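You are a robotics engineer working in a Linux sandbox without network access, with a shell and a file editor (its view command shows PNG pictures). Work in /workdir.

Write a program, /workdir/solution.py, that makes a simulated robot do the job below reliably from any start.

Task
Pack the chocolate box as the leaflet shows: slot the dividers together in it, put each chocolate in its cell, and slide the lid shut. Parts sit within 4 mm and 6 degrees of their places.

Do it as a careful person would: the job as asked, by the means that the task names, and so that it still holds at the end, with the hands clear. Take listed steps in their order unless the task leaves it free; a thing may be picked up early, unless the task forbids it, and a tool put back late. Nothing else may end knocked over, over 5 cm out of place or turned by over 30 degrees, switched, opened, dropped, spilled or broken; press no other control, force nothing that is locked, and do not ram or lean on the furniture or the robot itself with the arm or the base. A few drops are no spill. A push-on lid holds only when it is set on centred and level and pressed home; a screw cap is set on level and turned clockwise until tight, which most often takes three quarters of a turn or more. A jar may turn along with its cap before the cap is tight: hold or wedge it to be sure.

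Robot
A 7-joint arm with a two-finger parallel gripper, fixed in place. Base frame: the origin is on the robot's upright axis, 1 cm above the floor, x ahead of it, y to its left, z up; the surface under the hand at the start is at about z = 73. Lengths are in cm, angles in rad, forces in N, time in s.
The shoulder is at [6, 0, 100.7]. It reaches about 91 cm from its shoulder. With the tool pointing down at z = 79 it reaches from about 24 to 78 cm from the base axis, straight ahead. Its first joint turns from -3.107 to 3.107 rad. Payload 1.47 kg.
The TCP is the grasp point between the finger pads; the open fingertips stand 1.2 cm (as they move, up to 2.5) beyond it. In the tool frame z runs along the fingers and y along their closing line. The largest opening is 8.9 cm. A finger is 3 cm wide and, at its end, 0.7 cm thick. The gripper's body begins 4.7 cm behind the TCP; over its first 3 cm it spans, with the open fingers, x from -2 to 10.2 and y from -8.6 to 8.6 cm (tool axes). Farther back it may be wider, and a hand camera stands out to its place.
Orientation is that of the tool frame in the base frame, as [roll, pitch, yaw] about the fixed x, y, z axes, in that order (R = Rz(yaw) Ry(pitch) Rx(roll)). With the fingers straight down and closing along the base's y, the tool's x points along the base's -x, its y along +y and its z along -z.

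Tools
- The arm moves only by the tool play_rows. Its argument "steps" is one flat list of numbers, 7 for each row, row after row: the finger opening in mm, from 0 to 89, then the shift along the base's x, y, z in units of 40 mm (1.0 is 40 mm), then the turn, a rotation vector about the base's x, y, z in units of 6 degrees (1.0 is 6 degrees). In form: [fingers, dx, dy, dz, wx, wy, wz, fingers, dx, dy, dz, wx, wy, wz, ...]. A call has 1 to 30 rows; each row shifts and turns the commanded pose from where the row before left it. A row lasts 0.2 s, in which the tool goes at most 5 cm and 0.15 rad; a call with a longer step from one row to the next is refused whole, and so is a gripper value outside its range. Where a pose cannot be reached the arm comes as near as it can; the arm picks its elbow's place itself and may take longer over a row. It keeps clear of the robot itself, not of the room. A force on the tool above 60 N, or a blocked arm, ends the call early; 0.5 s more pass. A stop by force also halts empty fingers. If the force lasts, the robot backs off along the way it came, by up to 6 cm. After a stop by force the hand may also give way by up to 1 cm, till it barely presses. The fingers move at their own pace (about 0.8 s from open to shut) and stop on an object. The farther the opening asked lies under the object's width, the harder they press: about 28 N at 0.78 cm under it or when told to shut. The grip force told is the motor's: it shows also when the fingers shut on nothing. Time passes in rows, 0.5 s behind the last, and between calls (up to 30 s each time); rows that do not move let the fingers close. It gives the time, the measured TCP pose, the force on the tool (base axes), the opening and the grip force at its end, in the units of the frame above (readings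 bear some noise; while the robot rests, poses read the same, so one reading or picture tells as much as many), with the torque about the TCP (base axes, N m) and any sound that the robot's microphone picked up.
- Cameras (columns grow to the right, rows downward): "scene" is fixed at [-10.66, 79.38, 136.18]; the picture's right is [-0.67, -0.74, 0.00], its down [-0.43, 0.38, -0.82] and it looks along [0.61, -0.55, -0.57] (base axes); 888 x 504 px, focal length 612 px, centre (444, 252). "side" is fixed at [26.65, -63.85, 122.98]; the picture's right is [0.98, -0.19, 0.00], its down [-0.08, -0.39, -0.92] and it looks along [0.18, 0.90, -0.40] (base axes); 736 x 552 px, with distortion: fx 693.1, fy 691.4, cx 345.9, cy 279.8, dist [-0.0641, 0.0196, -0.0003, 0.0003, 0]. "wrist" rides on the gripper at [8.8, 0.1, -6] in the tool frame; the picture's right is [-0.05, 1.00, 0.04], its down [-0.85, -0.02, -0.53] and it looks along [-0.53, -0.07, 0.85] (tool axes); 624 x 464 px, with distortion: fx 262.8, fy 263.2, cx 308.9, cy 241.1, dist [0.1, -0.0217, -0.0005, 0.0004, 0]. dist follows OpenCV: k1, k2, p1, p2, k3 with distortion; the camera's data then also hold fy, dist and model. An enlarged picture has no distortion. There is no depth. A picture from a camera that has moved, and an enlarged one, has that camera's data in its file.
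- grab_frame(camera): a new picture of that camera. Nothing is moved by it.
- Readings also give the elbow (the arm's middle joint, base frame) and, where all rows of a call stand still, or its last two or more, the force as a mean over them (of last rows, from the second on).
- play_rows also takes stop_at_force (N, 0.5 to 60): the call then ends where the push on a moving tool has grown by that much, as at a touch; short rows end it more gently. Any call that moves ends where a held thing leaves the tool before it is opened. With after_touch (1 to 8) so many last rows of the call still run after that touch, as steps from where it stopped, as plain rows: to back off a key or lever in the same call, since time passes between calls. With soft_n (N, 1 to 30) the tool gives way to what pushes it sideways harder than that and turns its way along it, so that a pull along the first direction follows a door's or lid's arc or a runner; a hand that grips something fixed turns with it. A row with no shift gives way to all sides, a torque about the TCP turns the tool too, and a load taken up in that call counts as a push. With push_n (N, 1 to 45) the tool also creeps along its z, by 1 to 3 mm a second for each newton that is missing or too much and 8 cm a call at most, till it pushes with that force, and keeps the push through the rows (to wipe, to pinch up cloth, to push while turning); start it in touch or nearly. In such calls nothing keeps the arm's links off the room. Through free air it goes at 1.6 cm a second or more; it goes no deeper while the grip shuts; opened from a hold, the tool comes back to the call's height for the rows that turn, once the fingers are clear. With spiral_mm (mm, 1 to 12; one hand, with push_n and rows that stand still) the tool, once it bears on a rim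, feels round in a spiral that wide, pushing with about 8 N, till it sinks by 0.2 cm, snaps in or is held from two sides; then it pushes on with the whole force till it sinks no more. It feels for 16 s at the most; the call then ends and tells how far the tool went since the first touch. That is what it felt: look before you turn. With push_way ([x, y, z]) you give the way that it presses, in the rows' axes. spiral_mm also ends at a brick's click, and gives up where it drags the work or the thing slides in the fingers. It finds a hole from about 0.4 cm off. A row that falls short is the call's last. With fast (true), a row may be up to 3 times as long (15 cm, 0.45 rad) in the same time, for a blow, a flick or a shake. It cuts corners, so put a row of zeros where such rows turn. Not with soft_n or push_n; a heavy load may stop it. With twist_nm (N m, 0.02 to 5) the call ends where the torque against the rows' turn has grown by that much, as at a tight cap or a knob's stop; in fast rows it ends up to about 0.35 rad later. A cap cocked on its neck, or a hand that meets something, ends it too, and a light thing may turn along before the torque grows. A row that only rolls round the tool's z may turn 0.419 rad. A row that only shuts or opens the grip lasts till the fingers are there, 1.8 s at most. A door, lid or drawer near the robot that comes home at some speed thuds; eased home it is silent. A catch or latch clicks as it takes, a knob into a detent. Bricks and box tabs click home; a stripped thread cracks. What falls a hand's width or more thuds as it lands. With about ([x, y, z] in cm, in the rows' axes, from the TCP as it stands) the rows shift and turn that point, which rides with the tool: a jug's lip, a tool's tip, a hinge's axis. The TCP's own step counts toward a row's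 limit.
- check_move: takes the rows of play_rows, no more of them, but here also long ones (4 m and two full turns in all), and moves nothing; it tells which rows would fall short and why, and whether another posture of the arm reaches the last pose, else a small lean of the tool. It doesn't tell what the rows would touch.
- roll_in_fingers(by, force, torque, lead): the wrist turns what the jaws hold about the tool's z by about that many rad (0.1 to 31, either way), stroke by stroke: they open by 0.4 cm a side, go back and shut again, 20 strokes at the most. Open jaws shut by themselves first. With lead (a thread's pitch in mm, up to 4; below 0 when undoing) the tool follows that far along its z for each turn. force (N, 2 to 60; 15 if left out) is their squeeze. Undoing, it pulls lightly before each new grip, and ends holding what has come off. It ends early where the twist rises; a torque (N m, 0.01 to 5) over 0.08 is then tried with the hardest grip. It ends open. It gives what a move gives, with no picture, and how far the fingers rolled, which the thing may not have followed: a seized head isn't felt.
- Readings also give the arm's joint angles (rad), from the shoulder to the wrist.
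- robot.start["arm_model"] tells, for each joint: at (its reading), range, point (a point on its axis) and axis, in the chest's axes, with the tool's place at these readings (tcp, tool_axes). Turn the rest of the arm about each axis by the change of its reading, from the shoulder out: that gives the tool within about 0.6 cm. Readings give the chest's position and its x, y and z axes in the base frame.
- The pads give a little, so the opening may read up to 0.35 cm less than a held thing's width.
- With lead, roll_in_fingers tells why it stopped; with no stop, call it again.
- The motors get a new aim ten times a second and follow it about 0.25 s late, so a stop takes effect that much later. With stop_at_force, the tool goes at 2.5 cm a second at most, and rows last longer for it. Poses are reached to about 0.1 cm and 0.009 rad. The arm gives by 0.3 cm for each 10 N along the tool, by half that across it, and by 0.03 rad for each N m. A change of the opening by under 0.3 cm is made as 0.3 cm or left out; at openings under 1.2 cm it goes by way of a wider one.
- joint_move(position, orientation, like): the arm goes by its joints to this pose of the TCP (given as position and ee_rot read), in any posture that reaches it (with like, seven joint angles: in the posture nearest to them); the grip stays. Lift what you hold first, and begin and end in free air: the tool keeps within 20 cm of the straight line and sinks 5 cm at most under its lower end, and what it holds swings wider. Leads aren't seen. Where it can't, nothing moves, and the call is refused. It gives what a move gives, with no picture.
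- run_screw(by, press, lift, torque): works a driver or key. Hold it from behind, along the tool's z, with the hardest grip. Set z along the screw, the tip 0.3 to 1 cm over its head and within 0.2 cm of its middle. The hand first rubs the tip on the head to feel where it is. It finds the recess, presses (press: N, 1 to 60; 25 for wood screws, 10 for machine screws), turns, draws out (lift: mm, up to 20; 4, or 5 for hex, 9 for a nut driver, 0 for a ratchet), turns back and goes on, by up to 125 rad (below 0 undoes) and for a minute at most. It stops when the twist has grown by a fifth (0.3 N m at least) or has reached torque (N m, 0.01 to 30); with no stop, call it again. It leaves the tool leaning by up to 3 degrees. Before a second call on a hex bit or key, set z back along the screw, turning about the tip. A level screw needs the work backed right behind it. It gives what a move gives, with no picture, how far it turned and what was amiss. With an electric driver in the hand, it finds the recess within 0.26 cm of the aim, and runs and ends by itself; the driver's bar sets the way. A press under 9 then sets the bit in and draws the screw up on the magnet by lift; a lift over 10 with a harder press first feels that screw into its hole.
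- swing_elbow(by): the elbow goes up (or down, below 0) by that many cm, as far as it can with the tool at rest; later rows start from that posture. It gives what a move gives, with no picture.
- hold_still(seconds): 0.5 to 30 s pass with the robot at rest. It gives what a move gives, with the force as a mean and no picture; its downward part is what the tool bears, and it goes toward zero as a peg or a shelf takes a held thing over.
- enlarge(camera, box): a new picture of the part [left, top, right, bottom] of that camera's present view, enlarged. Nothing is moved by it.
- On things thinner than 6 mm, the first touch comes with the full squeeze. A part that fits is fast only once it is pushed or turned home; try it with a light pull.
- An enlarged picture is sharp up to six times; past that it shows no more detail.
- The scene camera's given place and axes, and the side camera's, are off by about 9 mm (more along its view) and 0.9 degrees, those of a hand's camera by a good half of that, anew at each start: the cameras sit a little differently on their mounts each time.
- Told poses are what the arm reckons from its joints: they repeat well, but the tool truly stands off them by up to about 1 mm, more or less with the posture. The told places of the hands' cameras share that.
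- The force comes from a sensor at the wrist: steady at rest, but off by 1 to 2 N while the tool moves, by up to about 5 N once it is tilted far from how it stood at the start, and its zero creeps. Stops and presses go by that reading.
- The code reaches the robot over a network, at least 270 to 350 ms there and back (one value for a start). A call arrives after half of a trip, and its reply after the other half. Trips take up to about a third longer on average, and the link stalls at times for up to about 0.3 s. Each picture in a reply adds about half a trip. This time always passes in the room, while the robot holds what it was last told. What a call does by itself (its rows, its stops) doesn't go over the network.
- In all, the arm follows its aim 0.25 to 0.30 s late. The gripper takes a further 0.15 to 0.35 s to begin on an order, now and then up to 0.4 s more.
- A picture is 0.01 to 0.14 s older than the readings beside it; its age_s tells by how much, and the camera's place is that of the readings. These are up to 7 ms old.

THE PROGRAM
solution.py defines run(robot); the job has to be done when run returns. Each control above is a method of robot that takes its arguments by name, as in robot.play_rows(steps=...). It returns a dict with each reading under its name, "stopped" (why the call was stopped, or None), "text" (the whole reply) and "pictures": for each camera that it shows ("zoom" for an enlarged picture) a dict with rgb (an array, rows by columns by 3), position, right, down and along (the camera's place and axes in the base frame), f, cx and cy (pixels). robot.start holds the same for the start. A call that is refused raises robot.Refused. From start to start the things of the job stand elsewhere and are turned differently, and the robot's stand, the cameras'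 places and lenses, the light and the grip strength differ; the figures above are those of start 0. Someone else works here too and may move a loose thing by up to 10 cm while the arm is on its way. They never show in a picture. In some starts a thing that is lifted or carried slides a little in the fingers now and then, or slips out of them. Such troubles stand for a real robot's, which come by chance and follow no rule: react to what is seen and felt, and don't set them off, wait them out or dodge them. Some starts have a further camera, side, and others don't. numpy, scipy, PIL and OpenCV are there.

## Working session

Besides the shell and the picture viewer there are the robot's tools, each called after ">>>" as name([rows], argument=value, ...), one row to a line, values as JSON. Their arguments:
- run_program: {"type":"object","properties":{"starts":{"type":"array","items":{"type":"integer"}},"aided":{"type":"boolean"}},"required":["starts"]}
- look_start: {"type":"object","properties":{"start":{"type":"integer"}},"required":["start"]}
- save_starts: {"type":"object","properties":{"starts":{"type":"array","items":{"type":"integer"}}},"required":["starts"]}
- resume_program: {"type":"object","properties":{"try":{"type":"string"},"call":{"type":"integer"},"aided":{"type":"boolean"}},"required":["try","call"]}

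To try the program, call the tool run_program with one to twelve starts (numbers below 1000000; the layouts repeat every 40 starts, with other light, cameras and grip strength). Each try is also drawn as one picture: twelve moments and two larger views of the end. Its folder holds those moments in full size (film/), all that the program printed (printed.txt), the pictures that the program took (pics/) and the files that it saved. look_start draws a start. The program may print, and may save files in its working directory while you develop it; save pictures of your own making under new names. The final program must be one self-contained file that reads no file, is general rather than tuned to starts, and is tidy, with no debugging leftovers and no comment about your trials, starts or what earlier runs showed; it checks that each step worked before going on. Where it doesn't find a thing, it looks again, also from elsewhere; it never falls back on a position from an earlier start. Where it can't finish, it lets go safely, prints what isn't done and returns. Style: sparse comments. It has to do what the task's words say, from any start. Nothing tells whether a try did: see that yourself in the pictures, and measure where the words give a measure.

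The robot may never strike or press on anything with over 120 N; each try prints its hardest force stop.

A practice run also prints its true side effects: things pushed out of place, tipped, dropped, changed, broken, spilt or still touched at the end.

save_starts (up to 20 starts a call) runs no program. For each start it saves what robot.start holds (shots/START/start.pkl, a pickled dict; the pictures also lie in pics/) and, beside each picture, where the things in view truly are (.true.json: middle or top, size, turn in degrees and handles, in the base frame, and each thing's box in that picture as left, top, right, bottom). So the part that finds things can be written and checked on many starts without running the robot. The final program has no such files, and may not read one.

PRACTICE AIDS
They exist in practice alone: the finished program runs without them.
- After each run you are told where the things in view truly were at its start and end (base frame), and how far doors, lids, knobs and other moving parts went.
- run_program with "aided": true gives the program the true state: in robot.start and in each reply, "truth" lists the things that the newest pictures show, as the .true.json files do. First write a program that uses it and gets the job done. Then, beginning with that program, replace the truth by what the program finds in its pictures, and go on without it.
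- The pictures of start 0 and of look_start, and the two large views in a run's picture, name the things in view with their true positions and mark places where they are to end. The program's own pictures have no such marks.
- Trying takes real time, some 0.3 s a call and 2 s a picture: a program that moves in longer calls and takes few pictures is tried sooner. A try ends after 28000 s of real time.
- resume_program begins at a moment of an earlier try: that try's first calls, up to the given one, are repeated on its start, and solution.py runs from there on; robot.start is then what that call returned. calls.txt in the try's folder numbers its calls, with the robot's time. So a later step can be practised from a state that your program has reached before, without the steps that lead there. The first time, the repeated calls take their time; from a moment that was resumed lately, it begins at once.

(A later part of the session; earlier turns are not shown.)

```bash
cd /workdir; ls; ls src exp dev; wc -l src/*; cat build.sh
```

```text
__pycache__
build.sh
dev
exp
pics
runs
shots
solution.py
src
start0
viz
dev:
cal.pkl
common.py
geo0.py
geo1.py
geo2.py
judge.py
lib.py
mont.py
n.sh
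ratios.py
sub.py
summ.py
summ2.py
summ3.py
t_box.py
t_cal.py
t_calls.py
t_cell.py
t_cell2.py
t_chart.py
t_choc.py
t_div.py
t_done.py
t_drop3.py
t_drop4.py
t_drops.py
t_fall.py
t_fall2.py
t_feed.py
t_flat.py
t_grips.py
t_held.py
t_lid.py
t_lid2.py
t_plat.py
t_slips.py
t_stroke.py
t_z.py
tile.py
x_box.npy
x_boxz.npy

exp:
drop.py
drop2.py
drop3.py
drop4.py
e1.py
e2.py
e3.py
e4.py
e5.py
grip.py
lib0.py
lidonly.py
offc.py
rub.py
spy.py

src:
a_base.py
a_debug.py
b_arm.py
c_view.py
c_w.py
d_kit.py
e_leaflet.py
f_box.py
g_dividers.py
g_fallen.py
h_sweets.py
j_job.py
k_steps.py
   147 src/a_base.py
    18 src/a_debug.py
   211 src/b_arm.py
   218 src/c_view.py
    69 src/c_w.py
    25 src/d_kit.py
    61 src/e_leaflet.py
    75 src/f_box.py
   119 src/g_dividers.py
    52 src/g_fallen.py
    80 src/h_sweets.py
   235 src/j_job.py
   813 src/k_steps.py
  2123 total
cd /workdir; cat src/[a-y]_*.py "$@" > solution.py; python -m py_compile solution.py && wc -l solution.py
```

```bash
cd /workdir; cat src/a_base.py src/a_debug.py src/b_arm.py src/c_view.py src/c_w.py
```

```text
"""Packs the chocolate box: dividers, chocolates as the leaflet's chart shows, then the lid."""
import copy
import itertools
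import math
from contextlib import suppress

import cv2
import numpy as np
from scipy import ndimage
from scipy.spatial.transform import Rotation

X, Y, Z = np.eye(3)
DEG = math.pi / 180


class Trouble(Exception):
    """A step that did not work."""


# ---------------------------------------------------------------- geometry

def vec(*values):
    return np.array(values, float)


def unit(v):
    return v / (np.linalg.norm(v, axis=-1, keepdims=True) + 1e-12)


def norm(v):
    return float(np.linalg.norm(v))


def flat(v):
    return v * vec(1, 1, 0)


def wrap(angle, period=2 * math.pi):
    return (angle + period / 2) % period - period / 2


def heading(v):
    return math.atan2(v[1], v[0])


def toward(angle):
    return np.stack([np.cos(angle), np.sin(angle), np.zeros_like(angle)], -1)


def turn(rotvec):
    return cv2.Rodrigues(np.asarray(rotvec, float))[0]


def turn_of(matrix):
    return Rotation.from_matrix(matrix).as_rotvec()


def turn_between(a, b):
    axis = np.cross(a, b)
    return unit(axis) * math.atan2(norm(axis), a @ b)


def lattice(xs, ys, zs=(0,)):
    return np.array(list(itertools.product(xs, ys, zs)), float)


def ring(centre, radius, count=16):
    return centre + radius * toward(np.arange(count) * 2 * math.pi / count)


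class Pose:
    """A rigid placement; `a @ b` chains placements and `a(points)` maps points."""

    def __init__(self, p=(0, 0, 0), R=np.eye(3)):
        self.p, self.R = np.array(p, float), np.array(R, float)
        self.x, self.y, self.z = self.R.T

    def __matmul__(self, other):
        return Pose(self(other.p), self.R @ other.R)

    def __call__(self, points):
        return np.asarray(points, float) @ self.R.T + self.p

    def inv(self):
        return Pose(-self.p @ self.R, self.R.T)

    def moved(self, shift):
        return Pose(self.p + shift, self.R)

    def nudged(self, six):
        return self @ Pose(six[:3], turn(six[3:6]))

    def reversed(self):
        return self @ level((0, 0, 0), math.pi)

    def gap(self, other):
        return norm(self.p - other.p), norm(turn_of(self.R @ other.R.T))

    def blend(self, other, share):
        return Pose(self.p + share * (other.p - self.p),
                    turn(share * turn_of(other.R @ self.R.T)) @ self.R)

    @property
    def yaw(self):
        return heading(self.x)

    @property
    def tilt(self):
        return math.acos(min(1.0, abs(self.z[2])))


def level(p, yaw):
    return Pose(p, turn(Z * yaw))


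def pointing_down(yaw):
    return turn(Z * yaw) @ np.diag([1.0, -1.0, -1.0])


class Outline:
    """Points on a thing's edges, each with a stretch of edge and the way into the thing."""

    def __init__(self, points, along, inward, layer="wood"):
        self.points, self.along, self.inward, self.layer = points, along, inward, layer

    @classmethod
    def of(cls, edges, spacing=0.6, layer="wood"):
        rows = []
        for start, end, inward in edges:
            span = np.subtract(end, start)
            count = max(2, round(norm(span) / spacing))
            rows += [(start + span * (i + 0.5) / count, span / count, inward) for i in range(count)]
        return cls(*np.array(rows, float).transpose(1, 0, 2), layer)

    def at(self, pose, scale=1.0):
        return Outline(pose(self.points * scale), scale * self.along @ pose.R.T,
                       self.inward @ pose.R.T, self.layer)

    def part(self, keep):
        return Outline(self.points[keep], self.along[keep], self.inward[keep], self.layer)


def mirrored(edges, axis):
    flip = 1 - 2 * axis
    return edges + [tuple(flip * v for v in edge) for edge in edges]


DEBUG = 0
NOTES = []
VERBOSE = 0


def note(*items, level=1):
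    def text(v):
        if isinstance(v, (np.ndarray, list, tuple)):
            return '[' + ' '.join(text(u) for u in v) + ']'
        return ('%.3f' % v if abs(v) < 0.02 else '%.2f' % v) if isinstance(v, (float, np.floating)) else str(v)
    line = ' '.join(text(v) for v in items)
    NOTES.append('#%d ' % len(CALLS) + line)
    if level <= VERBOSE:
        print(NOTES[-1])


CALLS = []
STRENGTH = []
# ---------------------------------------------------------------- the arm

WIDE, HOVER, CARRY = 8.9, 8.8, 10.5
HAND = np.array([(0, 4, 0, 2.2), (0, -4, 0, 2.2), (0, 5.5, -5.5, 3.2), (0, -5.5, -5.5, 3.2),
                 (0, 0, -11, 6.5), (0, 0, -18, 5.5), (0, 0, -26, 7), (10, 0, -7, 3), (-6, 0, -12, 3)])
NO_LOAD = np.zeros((0, 3))


def fingertip(opening):
    """How far the fingertips stand beyond the TCP."""
    return math.sqrt(5.47 ** 2 - ((opening - 1.9) / 2) ** 2) - 2.97


def finger_room(pose, opening, points):
    """How far the points stay from the fingers."""
    x, y, z = np.moveaxis(pose.inv()(points), -1, 0)
    x, y, z = abs(x), abs(y) - opening / 2, z - fingertip(opening)
    plate = np.max([x - 1.5, y - 0.7, z], 0)
    backing = np.max([x - 0.85, y - 1.35 + np.minimum(z + 3.3, 0), z + 0.75], 0)
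    return np.minimum(plate, backing).min(-1)


def grips(tip, width, yaws=(0, math.pi)):
    """Tool poses that put the fingertips at this point of a part, each with the cost of its lean."""
    for yaw, lean in itertools.product(yaws, range(-35, 36, 5)):
        R = pointing_down(yaw) @ turn(Y * lean * DEG)
        yield abs(lean) / 10, Pose(tip - R[:, 2] * fingertip(width), R)


def skewed(pose, degrees):
    """The pose leant across the closing line; a light part follows the pads as it is lifted."""
    return pose @ Pose(2 * Z, turn(X * degrees * DEG)) @ Pose(-2 * Z)


class Slipped(Trouble):
    """The held thing left the fingers."""


class Arm:
    def __init__(self, robot):
        self.robot = robot
        self.update(robot.start)
        self.shoulder = np.add(robot.start["chest position"], robot.start["arm_model"]["point"][1])
        self.asked = WIDE
        self.table = 74.0
        self.leaflet, self.load = None, NO_LOAD

    def ask(self, control, **arguments):
        try:
            self.update(getattr(self.robot, control)(**arguments))
        except self.robot.Refused as refusal:
            raise Trouble(f"the arm refused a move ({refusal})") from None

    def update(self, reply):
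        self.reply, self.opening = reply, reply["opening"]
        self.pose = Pose(reply["position"], Rotation.from_euler("xyz", reply["ee_rot"]).as_matrix())

    def bearing(self, point):
        return heading(point - self.shoulder)

    def radius(self, point):
        return norm(flat(point - self.shoulder))

    def posture(self, pose):
        """With the elbow up: the wrist's distance from the shoulder, its bend and its roll."""
        flange = pose.p - 24.7 * pose.z - self.shoulder
        forearm = flat(flange)
        for _ in range(3):
            side = unit(forearm - pose.z * (forearm @ pose.z))
            wrist = flange - 7.6 * side
            stretch = norm(wrist)
            fold = math.acos(min(1.0, (stretch ** 2 + 35.1 ** 2 - 29.8 ** 2) / (2 * 35.1 * stretch)))
            pitch = math.asin(wrist[2] / stretch) - fold - 0.222
            forearm = math.cos(pitch) * unit(flat(wrist)) + math.sin(pitch) * Z
        bend = math.asin(pose.z @ np.cross(unit(np.cross(Z, wrist)), forearm) * 0.999)
        return stretch, bend, math.atan2(side @ pose.y, side @ pose.x)

    def room(self, pose):
        """The hand's distance from the leaflet."""
        if self.leaflet is None:
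            return 99.0
        frame, span = self.leaflet
        balls = np.vstack([HAND, np.pad(self.load, ((0, 0), (0, 1)))])
        centres = (pose(balls[:, :3]) - frame.p) @ frame.R
        return (np.linalg.norm(centres - np.clip(centres, *span), axis=1) - balls[:, 3]).min()

    def effort(self, *poses):
        """Zero for easy poses, growing for awkward ones, infinite for impossible ones."""
        total = 0.0
        for pose in poses:
            stretch, bend, roll = self.posture(pose)
            room, lowest = self.room(pose), (pose(HAND[2:, :3])[:, 2] - HAND[2:, 3]).min()
            if not (19 < stretch < 64 and self.radius(pose.p) > 26 and bend > 0.25
                    and abs(roll) < 2.75 and room > -1 and lowest > self.table + 3):
                return math.inf
            total += (max(0, stretch - 60) / 4 + max(0, 24 - stretch) / 5 + 3 * max(0, 0.5 - bend)
                      + max(0, abs(roll) - 2.2) + max(0, 3 - room) ** 2)
        return total

    def play(self, poses, **options):
        """Runs through the poses and tells whether something stopped the arm."""
        for first in range(0, len(poses), 30):
            rows, before = [], self.pose
            for pose in poses[first:first + 30]:
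                rows += [10 * self.asked, *(pose.p - before.p) / 4,
                         *turn_of(pose.R @ before.R.T) / (6 * DEG)]
                before = pose
            self.ask("play_rows", steps=[float(v) for v in rows], **options)
            if "left the tool" in (self.reply["stopped"] or ""):
                raise Slipped("the part slipped out of the fingers")
            if self.reply["stopped"] or self.pose.gap(before)[0] > 0.9 or self.pose.gap(before)[1] > 0.03:
                return True
        return False

    def steps(self, start, goal, pace):
        distance, angle = start.gap(goal)
        count = max(1, math.ceil(max(distance / pace, angle / min(0.11, 0.06 * pace))))
        return [start.blend(goal, (i + 1) / count) for i in range(count)]

    def line(self, goal, pace=2.0):
        if self.play(self.steps(self.pose, goal, pace) + [goal]):
            raise Trouble("the arm was held up")

    def feel(self, goal, force=5.0, pace=0.5):
        """Moves slowly and tells whether it touched something on the way."""
        return self.play(self.steps(self.pose, goal, pace), stop_at_force=force)

    def settle(self, goal, tolerance=0.05, lever=8.0):
        """Small corrections fall in the motors' dead band, so each goes by a short detour."""
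        for _ in range(6):
            shift, angle = goal.p - self.pose.p, goal.gap(self.pose)[1]
            if norm(shift * (1, 1, 0.6)) < tolerance and angle * lever < tolerance:
                return
            self.play([goal.nudged(vec(0, 0, 0, 0, 0, 0.02)).moved(0.4 * Z), goal, goal])
            tolerance *= 1.1

    def weigh(self):
        """The upward force on the resting tool."""
        self.ask("hold_still", seconds=0.8)
        return self.reply["force"][2]

    def jaws(self, opening):
        self.asked = min(max(opening, 0.0), WIDE)
        self.play([self.pose])

    def raised(self, pose, height):
        """The pose lifted to this height over the table, and drawn in if the reach ends."""
        goal = pose.moved(max(0.0, self.table + height - pose.p[2]) * Z)
        while self.posture(goal)[0] > max(64.4, self.posture(pose)[0]):
            goal = goal.moved(-0.1 * toward(self.bearing(goal.p)))
        return goal

    def rise(self, height, pace=2.0):
        goal = self.raised(self.pose, height)
        if goal.gap(self.pose)[0] > 0.2:
            self.line(goal, pace)

    def route(self, goal, inward, upward, pace):
        """Poses to the goal by a bowed path, along which the wrist never turns through its stop."""
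        def angles(pose):
            lean = turn_between(-Z, pose.z)
            own = turn(-Z * self.bearing(pose.p))
            return np.r_[own @ lean, heading(own @ turn(-lean) @ pose.x)]

        def at(share):
            p = self.pose.p + share * (goal.p - self.pose.p)
            bearing = self.bearing(p)
            bow = min(1.0, 2 * math.sin(math.pi * share))
            p = p + bow * (upward * Z - min(inward, self.radius(p) - 34) * toward(bearing))
            mixed = first + share * (last - first)
            return Pose(p, turn(Z * bearing) @ turn(mixed[:3]) @ pointing_down(mixed[3]))

        first, last = angles(self.pose), angles(goal)
        shares = np.linspace(0, 1, 61)
        fine = [at(share) for share in shares]
        rows = np.cumsum([0] + [max(np.divide(a.gap(b), (pace, 0.03 * pace))) + 1e-9
                                for a, b in zip(fine, fine[1:])])
        count = math.ceil(rows[-1]) + 2
        speeds = np.minimum(1, np.minimum(np.arange(1, count + 1), np.arange(count, 0, -1)) / 2.5)
        return [at(share) for share in np.interp(np.cumsum(speeds) / speeds.sum(), rows / rows[-1], shares)]

    def travel(self, goal, pace=3.7):
        needed = min(2.0, self.room(self.pose), self.room(goal)) - 0.3
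        for inward, upward in ((0, 0), (4, 0), (9, 0), (15, 4), (24, 8)):
            path = self.route(goal, inward, upward, pace)
            if all(self.room(pose) > needed and self.posture(pose)[0] < 64.5 for pose in path):
                break
        if self.play(path + [goal]):
            if self.reply["stopped"]:
                raise Trouble("the arm met something on its way")
            self.unwind(goal)
        self.lift_elbow(6)

    def unwind(self, goal):
        """Goes to the goal by the joints, well above the table, ending with the elbow up."""
        note('!! unwind', self.reply['joint angles'])
        self.rise(CARRY + 7)
        high = self.raised(goal, CARRY + 7)
        self.ask("joint_move", position=high.p.tolist(),
                 orientation=Rotation.from_matrix(high.R).as_euler("xyz").tolist(),
                 like=[self.bearing(high.p), 0.3, 0, 1.6, 0, 1.2, -self.posture(high)[2]])
        self.line(goal)

    def lift_elbow(self, allowed):
        """Brings the elbow back up once it hangs this far to one side."""
        across = unit(np.cross(Z, self.pose.p - 24.7 * self.pose.z - self.shoulder))
        if abs(across @ (self.reply["elbow"] - self.shoulder)) > allowed:
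            with suppress(Trouble):
                self.ask("swing_elbow", by=15)


# ---------------------------------------------------------------- pictures

class View:
    """A picture together with the place of the camera that took it."""

    def __init__(self, picture, correction=Pose()):
        self.rgb = picture["rgb"]
        u, _, vt = np.linalg.svd(np.c_[picture["right"], picture["down"], picture["along"]])
        self.pose = Pose(picture["position"], u @ vt) @ correction
        self.focal = vec(picture["f"], picture.get("fy", picture["f"]))
        self.centre = vec(picture["cx"], picture["cy"])
        self.dist = np.array(picture.get("dist", np.zeros(5)), float)
        self.size = vec(*self.rgb.shape[1::-1])
        self.colour = cv2.GaussianBlur(self.rgb.astype(np.float32), (0, 0), 0.7)
        self.wood = self.colour @ np.float32([2, -1, -0.4])
        self.tone = 20 * np.sqrt(self.colour + 4)
        self.ink = -self.colour.min(2)
        self.hidden = np.zeros(self.rgb.shape[:2], np.uint8)

    def hide(self, corners):
        """Leaves out what lies behind the convex body with these corners."""
        pixels = np.clip(self.project(corners), -9999, 9999).astype(np.int32)
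        cv2.fillConvexPoly(self.hidden, cv2.convexHull(pixels), 1)

    def placed(self, pose):
        other = copy.copy(self)
        other.pose = pose
        return other

    def project(self, points):
        q = (points - self.pose.p) @ self.pose.R
        x, y = np.moveaxis(q[..., :2] / np.maximum(q[..., 2:], 0.1), -1, 0)
        k1, k2, p1, p2, k3 = self.dist
        r = np.minimum(x * x + y * y, 2.5)
        gain = 1 + r * (k1 + r * (k2 + r * k3)) + 2 * np.clip(p1 * y + p2 * x, -0.1, 0.1)
        return np.stack([x * gain + p2 * r, y * gain + p1 * r], -1) * self.focal + self.centre

    def rays(self, pixels):
        shown = ((np.asarray(pixels, float) - self.centre) / self.focal).reshape(-1, 1, 2)
        true = cv2.undistortPoints(shown, np.eye(3), self.dist).reshape(-1, 2)
        return np.c_[true, np.ones(len(true))] @ self.pose.R.T

    def on_level(self, pixels, height):
        rays = self.rays(pixels)
        return self.pose.p + rays * (height - self.pose.p[2]) / np.minimum(rays[:, 2:], -1e-3)

    def density(self, points):
        """Pixels to the centimetre at these points."""
        return self.focal[0] / np.maximum((points - self.pose.p) @ self.pose.z, 1)

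    def shows(self, points):
        pixels = self.project(points)
        return ((pixels > 1) & (pixels < self.size - 2)).all(-1)

    def read(self, layer, pixels):
        """The layer's values at these pixels; NaN where they are not in view."""
        grid = np.clip(pixels, -9, 9999).astype(np.float32).reshape(len(pixels), -1, 2)
        values = cv2.remap(layer, grid, None, cv2.INTER_LINEAR, borderValue=(np.nan,) * 4)
        values[cv2.remap(self.hidden, grid, None, cv2.INTER_NEAREST) > 0] = np.nan
        return values.reshape(pixels.shape[:-1] + layer.shape[2:])

    def sample(self, layer, points):
        return self.read(layer, self.project(points))


class Marks:
    """The picture's edges that lie within `reach` cm of an outline's points."""

    def __init__(self, view, outline, reach):
        pixels = view.project(outline.points)
        along = (view.project(outline.points + 0.1 * outline.along) - pixels) * 10
        inward = view.project(outline.points + 0.01 * outline.inward) - pixels
        normal = unit(along[:, ::-1] * (-1, 1))
        self.normal = normal * np.where((inward * normal).sum(1) < 0, -1, 1)[:, None]
        self.density = view.density(outline.points)
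        step = np.maximum(reach * self.density, 1.5) / 12
        across = np.arange(-12, 13) * step[:, None]
        half = np.clip(step, 0.8, None)[:, None]

        def profile(offsets):
            spots = (pixels[:, None, None] + offsets[..., None, None] * self.normal[:, None, None]
                     + np.linspace(-0.4, 0.4, 5)[:, None] * along[:, None, None])
            return view.read(getattr(view, outline.layer), spots).mean(2)

        rise = profile(across + half) - profile(across - half)
        if rise.ndim == 3:
            rise = np.linalg.norm(rise, axis=2)
        self.seen = np.isfinite(rise).all(1)
        rise = np.nan_to_num(rise)
        before, here, after = rise[:, :-2], rise[:, 1:-1], rise[:, 2:]
        peaks = np.where((here >= before) & (here >= after), here, 0)
        best = np.arange(len(rise)), (peaks * (1 - 0.5 * np.linspace(-1, 1, 23) ** 2)).argmax(1)
        fine = 0.5 * (before - after)[best] / np.minimum((before + after - 2 * here)[best], -1e-6)
        self.pixels = pixels + ((best[1] - 11 + fine) * step)[:, None] * self.normal
        self.found = self.seen & (peaks[best] > 5)

    def errors(self, view, outline):
        return ((view.project(outline.points) - self.pixels) * self.normal).sum(1) / self.density


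def adjust(scene, slack, reaches):
    """The numbers, each within about its slack, for which scene(numbers) best fits the edges.

    scene(numbers) lists pairs of a view and an outline."""
    slack = np.array(slack, float)
    x = np.zeros(len(slack))
    for reach in reaches:
        marks = [Marks(view, outline, reach) for view, outline in scene(x * slack)]
        found = np.concatenate([m.found for m in marks])
        noise = np.hypot(reach / 6, 0.25 / np.concatenate([m.density for m in marks]))

        def errors(at):
            pairs = zip(marks, scene(at * slack))
            return np.concatenate([m.errors(*pair) for m, pair in pairs]) * found / noise

        start, base = x, errors(x)
        slopes = np.array([(errors(x + 1e-3 * e) - base) * 1e3 if free else 0 * base
                           for e, free in zip(np.eye(len(x)), slack)])
        for _ in range(8):
            left = base + (x - start) @ slopes
            weighted = slopes / (1 + left ** 2) / 4
            x = x - np.linalg.solve(weighted @ slopes.T + np.eye(len(x)), weighted @ left + x)
    return x * slack


def support(pairs, tolerance=0.085, reach=0.25):
    """The share of the outlines' points in view that lie on an edge."""
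    hits = seen = total = 0
    for view, outline in pairs:
        marks = Marks(view, outline, reach)
        near = abs(marks.errors(view, outline)) < np.maximum(tolerance, 0.6 / marks.density)
        hits, seen = hits + (marks.found & near).sum(), seen + marks.seen.sum()
        total += len(near)
    return hits / max(seen, 0.3 * total)


def fit(outline, scale, pose, views, slack, reaches=(0.6, 0.4, 0.25, 0.15, 0.1)):
    """The pose near the given one at which the outline fits the views, and its support."""
    def scene(x):
        placed = outline.at(pose.nudged(x), scale)
        return [(view, placed) for view in views]

    best = adjust(scene, slack, reaches)
    return pose.nudged(best), support(scene(best))


def edge_strength(view, outline, shifts):
    """For each shift of the outline, how much more the colour changes across it than along it."""
    step = max(0.06, 1 / view.density(outline.points[0]))
    points = outline.points + shifts[:, None]

    def change(way):
        return ((view.sample(view.tone, points + step * way) - view.sample(view.tone, points - step * way)) ** 2).sum(2)

    across, along = change(outline.inward), change(unit(outline.along))
    share = (across - along) / (across + along + 40)
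    return np.nansum(share, 1) / np.maximum(np.isfinite(share).sum(1), len(outline.points) / 2)


def strongest(fits):
    return max(fits, key=lambda found: found[-1])


class Plan:
    """A level square grid, for looking at pictures as if from straight above."""

    def __init__(self, centre, radius, cell):
        self.cell, self.corner = cell, flat(centre) - (radius, radius, 0)
        steps = np.arange(int(2 * radius / cell) + 1) * cell
        self.ground = self.corner + steps[None, :, None] * X + steps[:, None, None] * Y

    def picture(self, view, layer, height):
        return view.sample(layer, self.ground + height * Z)

    def index(self, points):
        """Rows and columns of these points, kept inside the grid."""
        at = np.rint((points - self.corner)[..., 1::-1] / self.cell).astype(int)
        return tuple(np.moveaxis(np.clip(at, 0, len(self.ground) - 1), -1, 0))

    def slopes(self, views, height, soft):
        """The mean direction in which the views turn more wood-coloured."""
        total = count = 0
        for view in views:
            wood = cv2.GaussianBlur(self.picture(view, view.wood, height), (0, 0), 0.7)
            slope = np.dstack(np.gradient(wood)[::-1])
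            size = np.linalg.norm(slope, axis=2, keepdims=True)
            total, count = total + np.nan_to_num(slope / (size + soft)), count + np.isfinite(size)
        return np.float32(total / np.maximum(count, 1))

    def match(self, slopes, outline):
        half = int(abs(outline.points[:, :2]).max() / self.cell) + 3
        stencil = np.zeros((2 * half + 1, 2 * half + 1, 2), np.float32)
        at = outline.points[:, :2] / self.cell + half
        for corner in itertools.product((0, 1), (0, 1)):
            cell = np.floor(at).astype(int) + corner
            share = (1 - abs(at - cell)).prod(1, keepdims=True) / len(at)
            np.add.at(stencil, (cell[:, 1], cell[:, 0]), share * outline.inward[:, :2])
        return sum(cv2.filter2D(slopes[..., i], -1, stencil[..., i], borderType=cv2.BORDER_CONSTANT)
                   for i in (0, 1))

    def peaks(self, score, count, apart):
        top = score == ndimage.maximum_filter(score, int(2 * apart / self.cell) + 1)
        return sorted(zip(*np.nonzero(top & (score > 0))), key=lambda at: -score[at])[:count]

    def search(self, views, outline, scale, heights, yaws, count, apart=2.0, soft=8):
        """The likeliest level poses of an outline whose origin lies at one of these heights."""
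        score = np.zeros(self.ground.shape[:2], np.float32)
        choice = np.zeros(score.shape + (2,))
        for height in heights:
            slopes = self.slopes(views, height + scale * np.median(outline.points[:, 2]), soft)
            for yaw in yaws:
                match = self.match(slopes, outline.at(level((0, 0, 0), yaw), scale))
                choice[match > score] = height, yaw
                score = np.maximum(score, match)
        return [level(self.ground[at] + choice[at][0] * Z, choice[at][1])
                for at in self.peaks(score, count, apart)]


class Eyes:
    """The cameras, with the corrections to their told places."""

    def __init__(self, arm):
        self.arm, self.robot = arm, arm.robot
        self.first = dict(self.robot.start["pictures"])
        self.correction = {name: Pose() for name in self.first}
        self.fixed = [name for name in self.first if name != "wrist"]
        self.mount = arm.pose.inv() @ View(self.first["wrist"]).pose

    def camera(self, name):
        view = View(self.first[name], self.correction[name])
        return view.placed(self.arm.pose @ self.mount @ self.correction[name]) if name == "wrist" else view

    def picture(self, points, name):
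        if points is not None:
            camera = self.camera(name)
            pixels = np.clip(camera.project(np.array(points)), 0, camera.size)
            share = max((np.ptp(pixels, axis=0) / camera.size).max(), 1 / 6)
            if share < 0.85:
                span = share * camera.size
                corner = np.clip((pixels.min(0) + pixels.max(0) - span) / 2, 0, camera.size - span)
                box = [int(v) for v in (*corner, *corner + span)]
                return self.robot.enlarge(camera=name, box=box)["pictures"]["zoom"]
        return self.robot.grab_frame(camera=name)["pictures"][name]

    def look(self, points=None, name="wrist"):
        """A new view, enlarged on the points where that gains detail."""
        view = View(self.picture(points, name), self.correction[name])
        half, tip = self.arm.opening / 2, fingertip(self.arm.opening)
        finger = np.vstack([lattice((-1.6, 1.6), (half - 0.12, half + thick), (tip - back,))
                            for thick, back in ((0.9, -0.1), (1.5, 0.7), (4.0, 6.0))])
        for side in (1, -1):
            view.hide(self.arm.pose(finger * (1, side, 1)))
        return view

    def stance(self, target, distance, slant=0 * Z, yaw=None, off=18 * DEG):
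        """A tool pose from which the wrist camera sees the target along about -(Z + slant)."""
        arm = self.arm
        outward = toward(arm.bearing(target))
        yaw = heading(outward) if yaw is None else yaw
        options = []
        for back, twist in itertools.product((0, 0.15, 0.3, 0.5, 0.8, 1.2, -0.3), range(-8, 9)):
            way = unit(Z + slant - back * outward)
            R = turn(turn_between(Z, way)) @ pointing_down(yaw + 0.35 * twist) @ turn(Y * off)
            pose = Pose(target + distance * way - R @ self.mount.p, R)
            pose = pose.moved(way * max(0.0, arm.table + 11 - pose.p[2]) / way[2])
            options.append((arm.effort(pose) + 4 * abs(back) + 0.3 * abs(twist), pose))
        return cheapest(options, "no place to look from")

    def look_from(self, points, distance, slant=0 * Z, yaw=None, off=18 * DEG):
        self.arm.rise(CARRY)
        self.arm.travel(self.stance(np.mean(points, 0), distance, slant, yaw, off))
        return self.look(points)

    def look_twice(self, spot, radius, distance=27, across=None, slant=0.3):
        """Two views of a spot from either side, which together show heights."""
        across = toward(self.arm.bearing(spot) + math.pi / 2) if across is None else across
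        nearer = math.copysign(slant, across @ (self.arm.pose.p - spot))
        return [self.look_from(ring(spot, radius), distance, side * across) for side in (nearer, -nearer)]


def cheapest(options, complaint):
    cost, choice = min(options, key=lambda option: option[0], default=(math.inf, None))
    if math.isinf(cost):
        raise Trouble(complaint)
    return choice
```

```bash
cd /workdir; cat src/j_job.py
```

```text
# ---------------------------------------------------------------- the bench

def around(pose, half, margin, height=0.0):
    return pose(lattice((-half[0] - margin, half[0] + margin), (-half[1] - margin, half[1] + margin), (height,)))


class Bench:
    """What is known of the work place, and the handling that all steps share."""

    def __init__(self, robot):
        self.arm = Arm(robot)
        self.eyes = Eyes(self.arm)
        scene = self.eyes.camera("scene")
        self.middle = self.arm.bearing(scene.on_level([scene.centre], self.arm.table)[0])
        self.overview, self.box, self.scale, self.kinds, self.source = [], None, 0.96, None, None
        self.watching, self.lost = [], None

    def survey(self, shift=0.0, radius=62):
        """Looks down on the table from three high places."""
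        arm, views = self.arm, []
        arm.asked = WIDE
        arm.lift_elbow(3)
        bearings = self.middle + (shift + vec(-30, 0, 30)) * DEG
        for bearing in bearings[::1 if arm.bearing(arm.pose.p) < bearings[1] else -1]:
            spot = flat(arm.shoulder) + radius * toward(bearing) + arm.table * Z
            with suppress(Trouble):
                views.append(self.eyes.look_from(ring(spot, 60), 50, off=22 * DEG))
        self.overview = views
        return views

    def surveys(self):
        """The overview at hand, then fresh ones from other places."""
        if self.overview:
            yield self.overview
        for shift, radius in ((0, 62), (15, 48), (-35, 60), (35, 60)):
            if self.survey(shift, radius):
                yield self.overview

    def places(self, usual):
        """Where to look first for a part: where one slipped out, then where its like were."""
        if self.lost is not None:
            yield self.lost
            self.lost = None
        if usual is not None:
            yield usual

    def read_leaflet(self):
        arm, eyes = self.arm, self.eyes

        def charts(view):
            readings = (read_chart(view, *guess) for guess in chart_guesses(view, arm.table, arm.shoulder))
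            return filter(None, readings)

        fixed = [eyes.camera(name) for name in eyes.fixed]
        for view in itertools.chain(fixed, itertools.chain.from_iterable(self.surveys())):
            for pose, size, _ in charts(view):
                arm.leaflet = pose, size * SHEET_SPAN
                close = eyes.look_from(ring(pose.p, 20), 46, -0.45 * toward(arm.bearing(pose.p)), off=8 * DEG)
                for pose, size, self.kinds in charts(close):
                    arm.leaflet = pose, size * SHEET_SPAN
                    return
        raise Trouble("the leaflet's chart cannot be read")

    def measure_box(self):
        """Finds the box, and by it the kit's scale, the table's height and the wrist camera's place."""
        arm, eyes = self.arm, self.eyes
        for overview in self.surveys():
            fits = [box_in([view], arm.table, view.on_level([view.centre], arm.table)[0], 36, self.scale, 2.0)
                    for view in overview]
            box, score = strongest(fits)
            if score < 0.45:
                continue
            box = level(flat(box.p) + arm.table * Z, box.yaw)
            corners, bearing = around(box, BOX_HALF, 2, 3), arm.bearing(box.p)
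            views = [eyes.look_from(corners, distance, turn(Z * bearing) @ slant, bearing + yaw)
                     for distance, slant, yaw in ((36, 0 * Z, -1.2), (17, -0.45 * Y, -0.5), (16, 0.4 * X, 0),
                                                  (30, 0.45 * Y, 0.5), (20, 0 * Z, 1.3))]
            _, box, scale, score = strongest(calibrate(views + overview, pose, self.scale, 1.5)
                                             for pose in (box, box.reversed()))
            note('calibration', score, scale * 19.6, box.p, box.yaw / DEG, _.p)
            if score > 0.6:
                correction, self.box, self.scale, _ = calibrate(views + overview, self.touched(box, scale), scale, 0.02)
                note('recalibration', _, self.scale * 19.6, self.box.p, correction.p)
                arm.table, eyes.correction["wrist"] = self.box.p[2], correction
                self.overview = [view.placed(view.pose @ correction) for view in overview]
                return
        raise Trouble("the box cannot be found")

    def touched(self, box, scale):
        """The box's pose with its height set right by a touch on its floor."""
        arm = self.arm
        poses = [box @ Pose(spot + fingertip(1.9) * Z, pointing_down(yaw)) for yaw in np.arange(4) * math.pi / 2
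                 for spot in scale * lattice((-5, 0, 5), (0,), (BOX_FLOOR,))]
        with suppress(Trouble):
            pose = cheapest([(arm.effort(pose) + 0.1 * pose.gap(arm.pose)[1], pose) for pose in poses], "")
            self.hover(pose, 1.9)
            if not arm.feel(pose.moved(0.6 * Z)):
                free = arm.weigh()
                arm.feel(pose.moved(-0.3 * Z), 25, 0.3)
                if arm.weigh() - free > 1.5:
                    note('touch', arm.pose.p - pose.p, arm.reply['force'][2] - free)
                    return box.moved((arm.pose.p - pose.p) * Z)
        return box

    def track_box(self, view, outline=BOX_RIM, enough=0.62):
        """Updates the box's place from a view; False if it is not where it was."""
        guesses = [self.box.moved(x * self.box.x) for x in (0, -0.7, 0.7, -1.4)]
        box, score = strongest(fit(outline, self.scale, guess, [view], (0.5, 0.5, 0.1, 0, 0, 0.04)) for guess in guesses)
        note('box', score, box.p - self.box.p, level=2)
        if score > enough:
            self.box = box
        return score > enough

    def look_at_box(self, slant=0 * Z, distance=20, beyond=0.0):
        """A close view of the box, which is searched for if it has been moved."""
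        for attempt in range(3):
            corners = around(self.box.moved(beyond / 2 * self.box.x), BOX_HALF + beyond / 2 * X, 1, 3)
            bearing = self.arm.bearing(self.box.p)
            yaw = bearing + (wrap(heading(self.box.y) - bearing, math.pi) if beyond else 0)
            view = self.eyes.look_from(corners, distance, self.box.R @ slant, yaw, (22 if beyond else 18) * DEG)
            if self.track_box(view, BOX_SIDES, 0.7) if beyond else self.track_box(view):
                return view
            wide = self.eyes.look_from(ring(self.box.p, 24), 36 + 6 * attempt)
            box, score = box_in([wide], self.arm.table, self.box.p, 14 + 6 * attempt, self.scale)
            note('box searched', score, box.p - self.box.p)
            if score > 0.5:
                self.box = box if box.x @ self.box.x > 0 else box.reversed()
        raise Trouble("the box has gone out of sight")

    def afar(self, name, beyond):
        return self.eyes.look(around(self.box.moved(beyond / 2 * self.box.x), BOX_HALF + beyond / 2 * X, 4, 4), name)

    def from_afar(self, beyond=0.0):
        """Views by those fixed cameras that see the box well enough to have their places corrected by it."""
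        eyes, views, self.watching = self.eyes, [], []
        for name in eyes.fixed:
            view = self.afar(name, beyond)
            pose, score = aligned(view, self.box, self.scale)
            note('aligned', name, score, view.pose.inv()(pose.p), level=2)
            if score > 0.65:
                eyes.correction[name] = eyes.correction[name] @ view.pose.inv() @ pose
                views.append(view.placed(pose))
                self.watching.append(name)
        return views

    def shoved(self):
        """How far the box has given way along its length, as the fixed cameras see it."""
        before = self.box
        views = [self.afar(name, 10) for name in self.watching]
        fits = [fit(BOX_RIM, self.scale, before.moved(-back * before.x), [view], (0.5, 0.5, 0, 0, 0, 0.05))
                for view in views for back in np.arange(-3, 3.6, 0.35)]
        self.box, score = strongest([(before, 0.55)] + fits)
        note('shoved', score, before.inv()(self.box.p), wrap(self.box.yaw - before.yaw) / DEG)
        return (before.p - self.box.p) @ before.x

    def in_box(self, points, margin=0.0):
        return (abs(self.box.inv()(points)) < BOX_HALF + margin)[..., :2].all(-1)

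    def box_points(self):
        return BOX_RIM.at(self.box, self.scale).points

    def hover(self, pose, opening):
        """Brings the empty hand over a grip."""
        arm = self.arm
        arm.rise(CARRY)
        arm.asked = opening
        arm.travel(self.above(pose, HOVER))

    def carry_to_box(self, place, height=None):
        """Brings the hand over a pose given in the box's frame, and follows the box if it has been moved."""
        def view():
            pose = self.box @ place
            if norm(flat(pose.p - self.arm.pose.p)) > 1:
                self.arm.travel(self.above(pose, CARRY), 3.0)
            if height:
                self.arm.line(pose.moved(height * Z))
            return self.eyes.look()

        seen = view()
        if not self.track_box(seen):
            self.look_at_box()
            seen = view()
            self.track_box(seen)
        return seen

    def above(self, pose, height):
        return pose.moved((self.arm.table + height - pose.p[2]) * Z)

    def take(self, pose, width, closed=0.0, slack=0.35, short=0.3):
        """Goes down from over the grip, shuts the fingers and checks what is between them."""
        arm, opening = self.arm, self.arm.asked
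        arm.settle(self.above(pose, arm.pose.p[2] - arm.table), 0.07, 4)
        if arm.feel(pose, 4.5) and arm.pose.p[2] > pose.p[2] + short:
            raise Trouble("the fingers met something on the way down")
        arm.jaws(closed)
        self.source = arm.pose, opening
        note('took', arm.opening, width, arm.reply['finger_force'], arm.pose.p - pose.p, level=2)
        if abs(arm.opening - width) > slack or arm.reply["finger_force"] < 1.2:
            raise Trouble("the fingers did not get hold of the part")

    def drag(self, spots, shift):
        """Draws a flat part along under the shut fingertips, set on one of the spots."""
        arm = self.arm
        yaws = arm.bearing(spots[0]) + np.arange(-2, 2) * 45 * DEG
        poses = [(lean + 0.2 * norm(spot - spots[0]), pose) for spot in spots for lean, pose in grips(spot, 0, yaws)]
        pose = cheapest([(cost + arm.effort(pose, self.above(pose, HOVER)) + 0.1 * abs(arm.posture(pose)[2]), pose)
                         for cost, pose in poses if finger_room(pose, 0, self.box_points()) > 0.1],
                        "the part is out of reach")
        self.hover(pose, 0)
        arm.feel(pose.moved(-1.5 * Z), 3)
        arm.play(arm.steps(arm.pose, arm.pose.moved(shift), 0.5), push_n=4, push_way=[0, 0, -1])
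        note('dragged', shift, arm.reply['force'], arm.reply['stopped'])

    def let_go(self, opening):
        self.source, self.arm.load = None, NO_LOAD
        with suppress(Slipped):
            self.arm.jaws(opening)

    def put_back(self):
        """Returns what the fingers hold to where it came from and lifts the hand."""
        arm = self.arm
        if self.source:
            pose, opening = self.source
            try:
                if arm.pose.gap(pose)[0] > 0.5:
                    arm.rise(CARRY, 1.0)
                    arm.travel(self.above(pose, CARRY), 2.5)
                    arm.settle(self.above(pose, HOVER))
                    arm.feel(pose)
            except Trouble as trouble:
                print(f"While putting a part back: {trouble}.")
            self.let_go(opening)
        arm.rise(CARRY)
```

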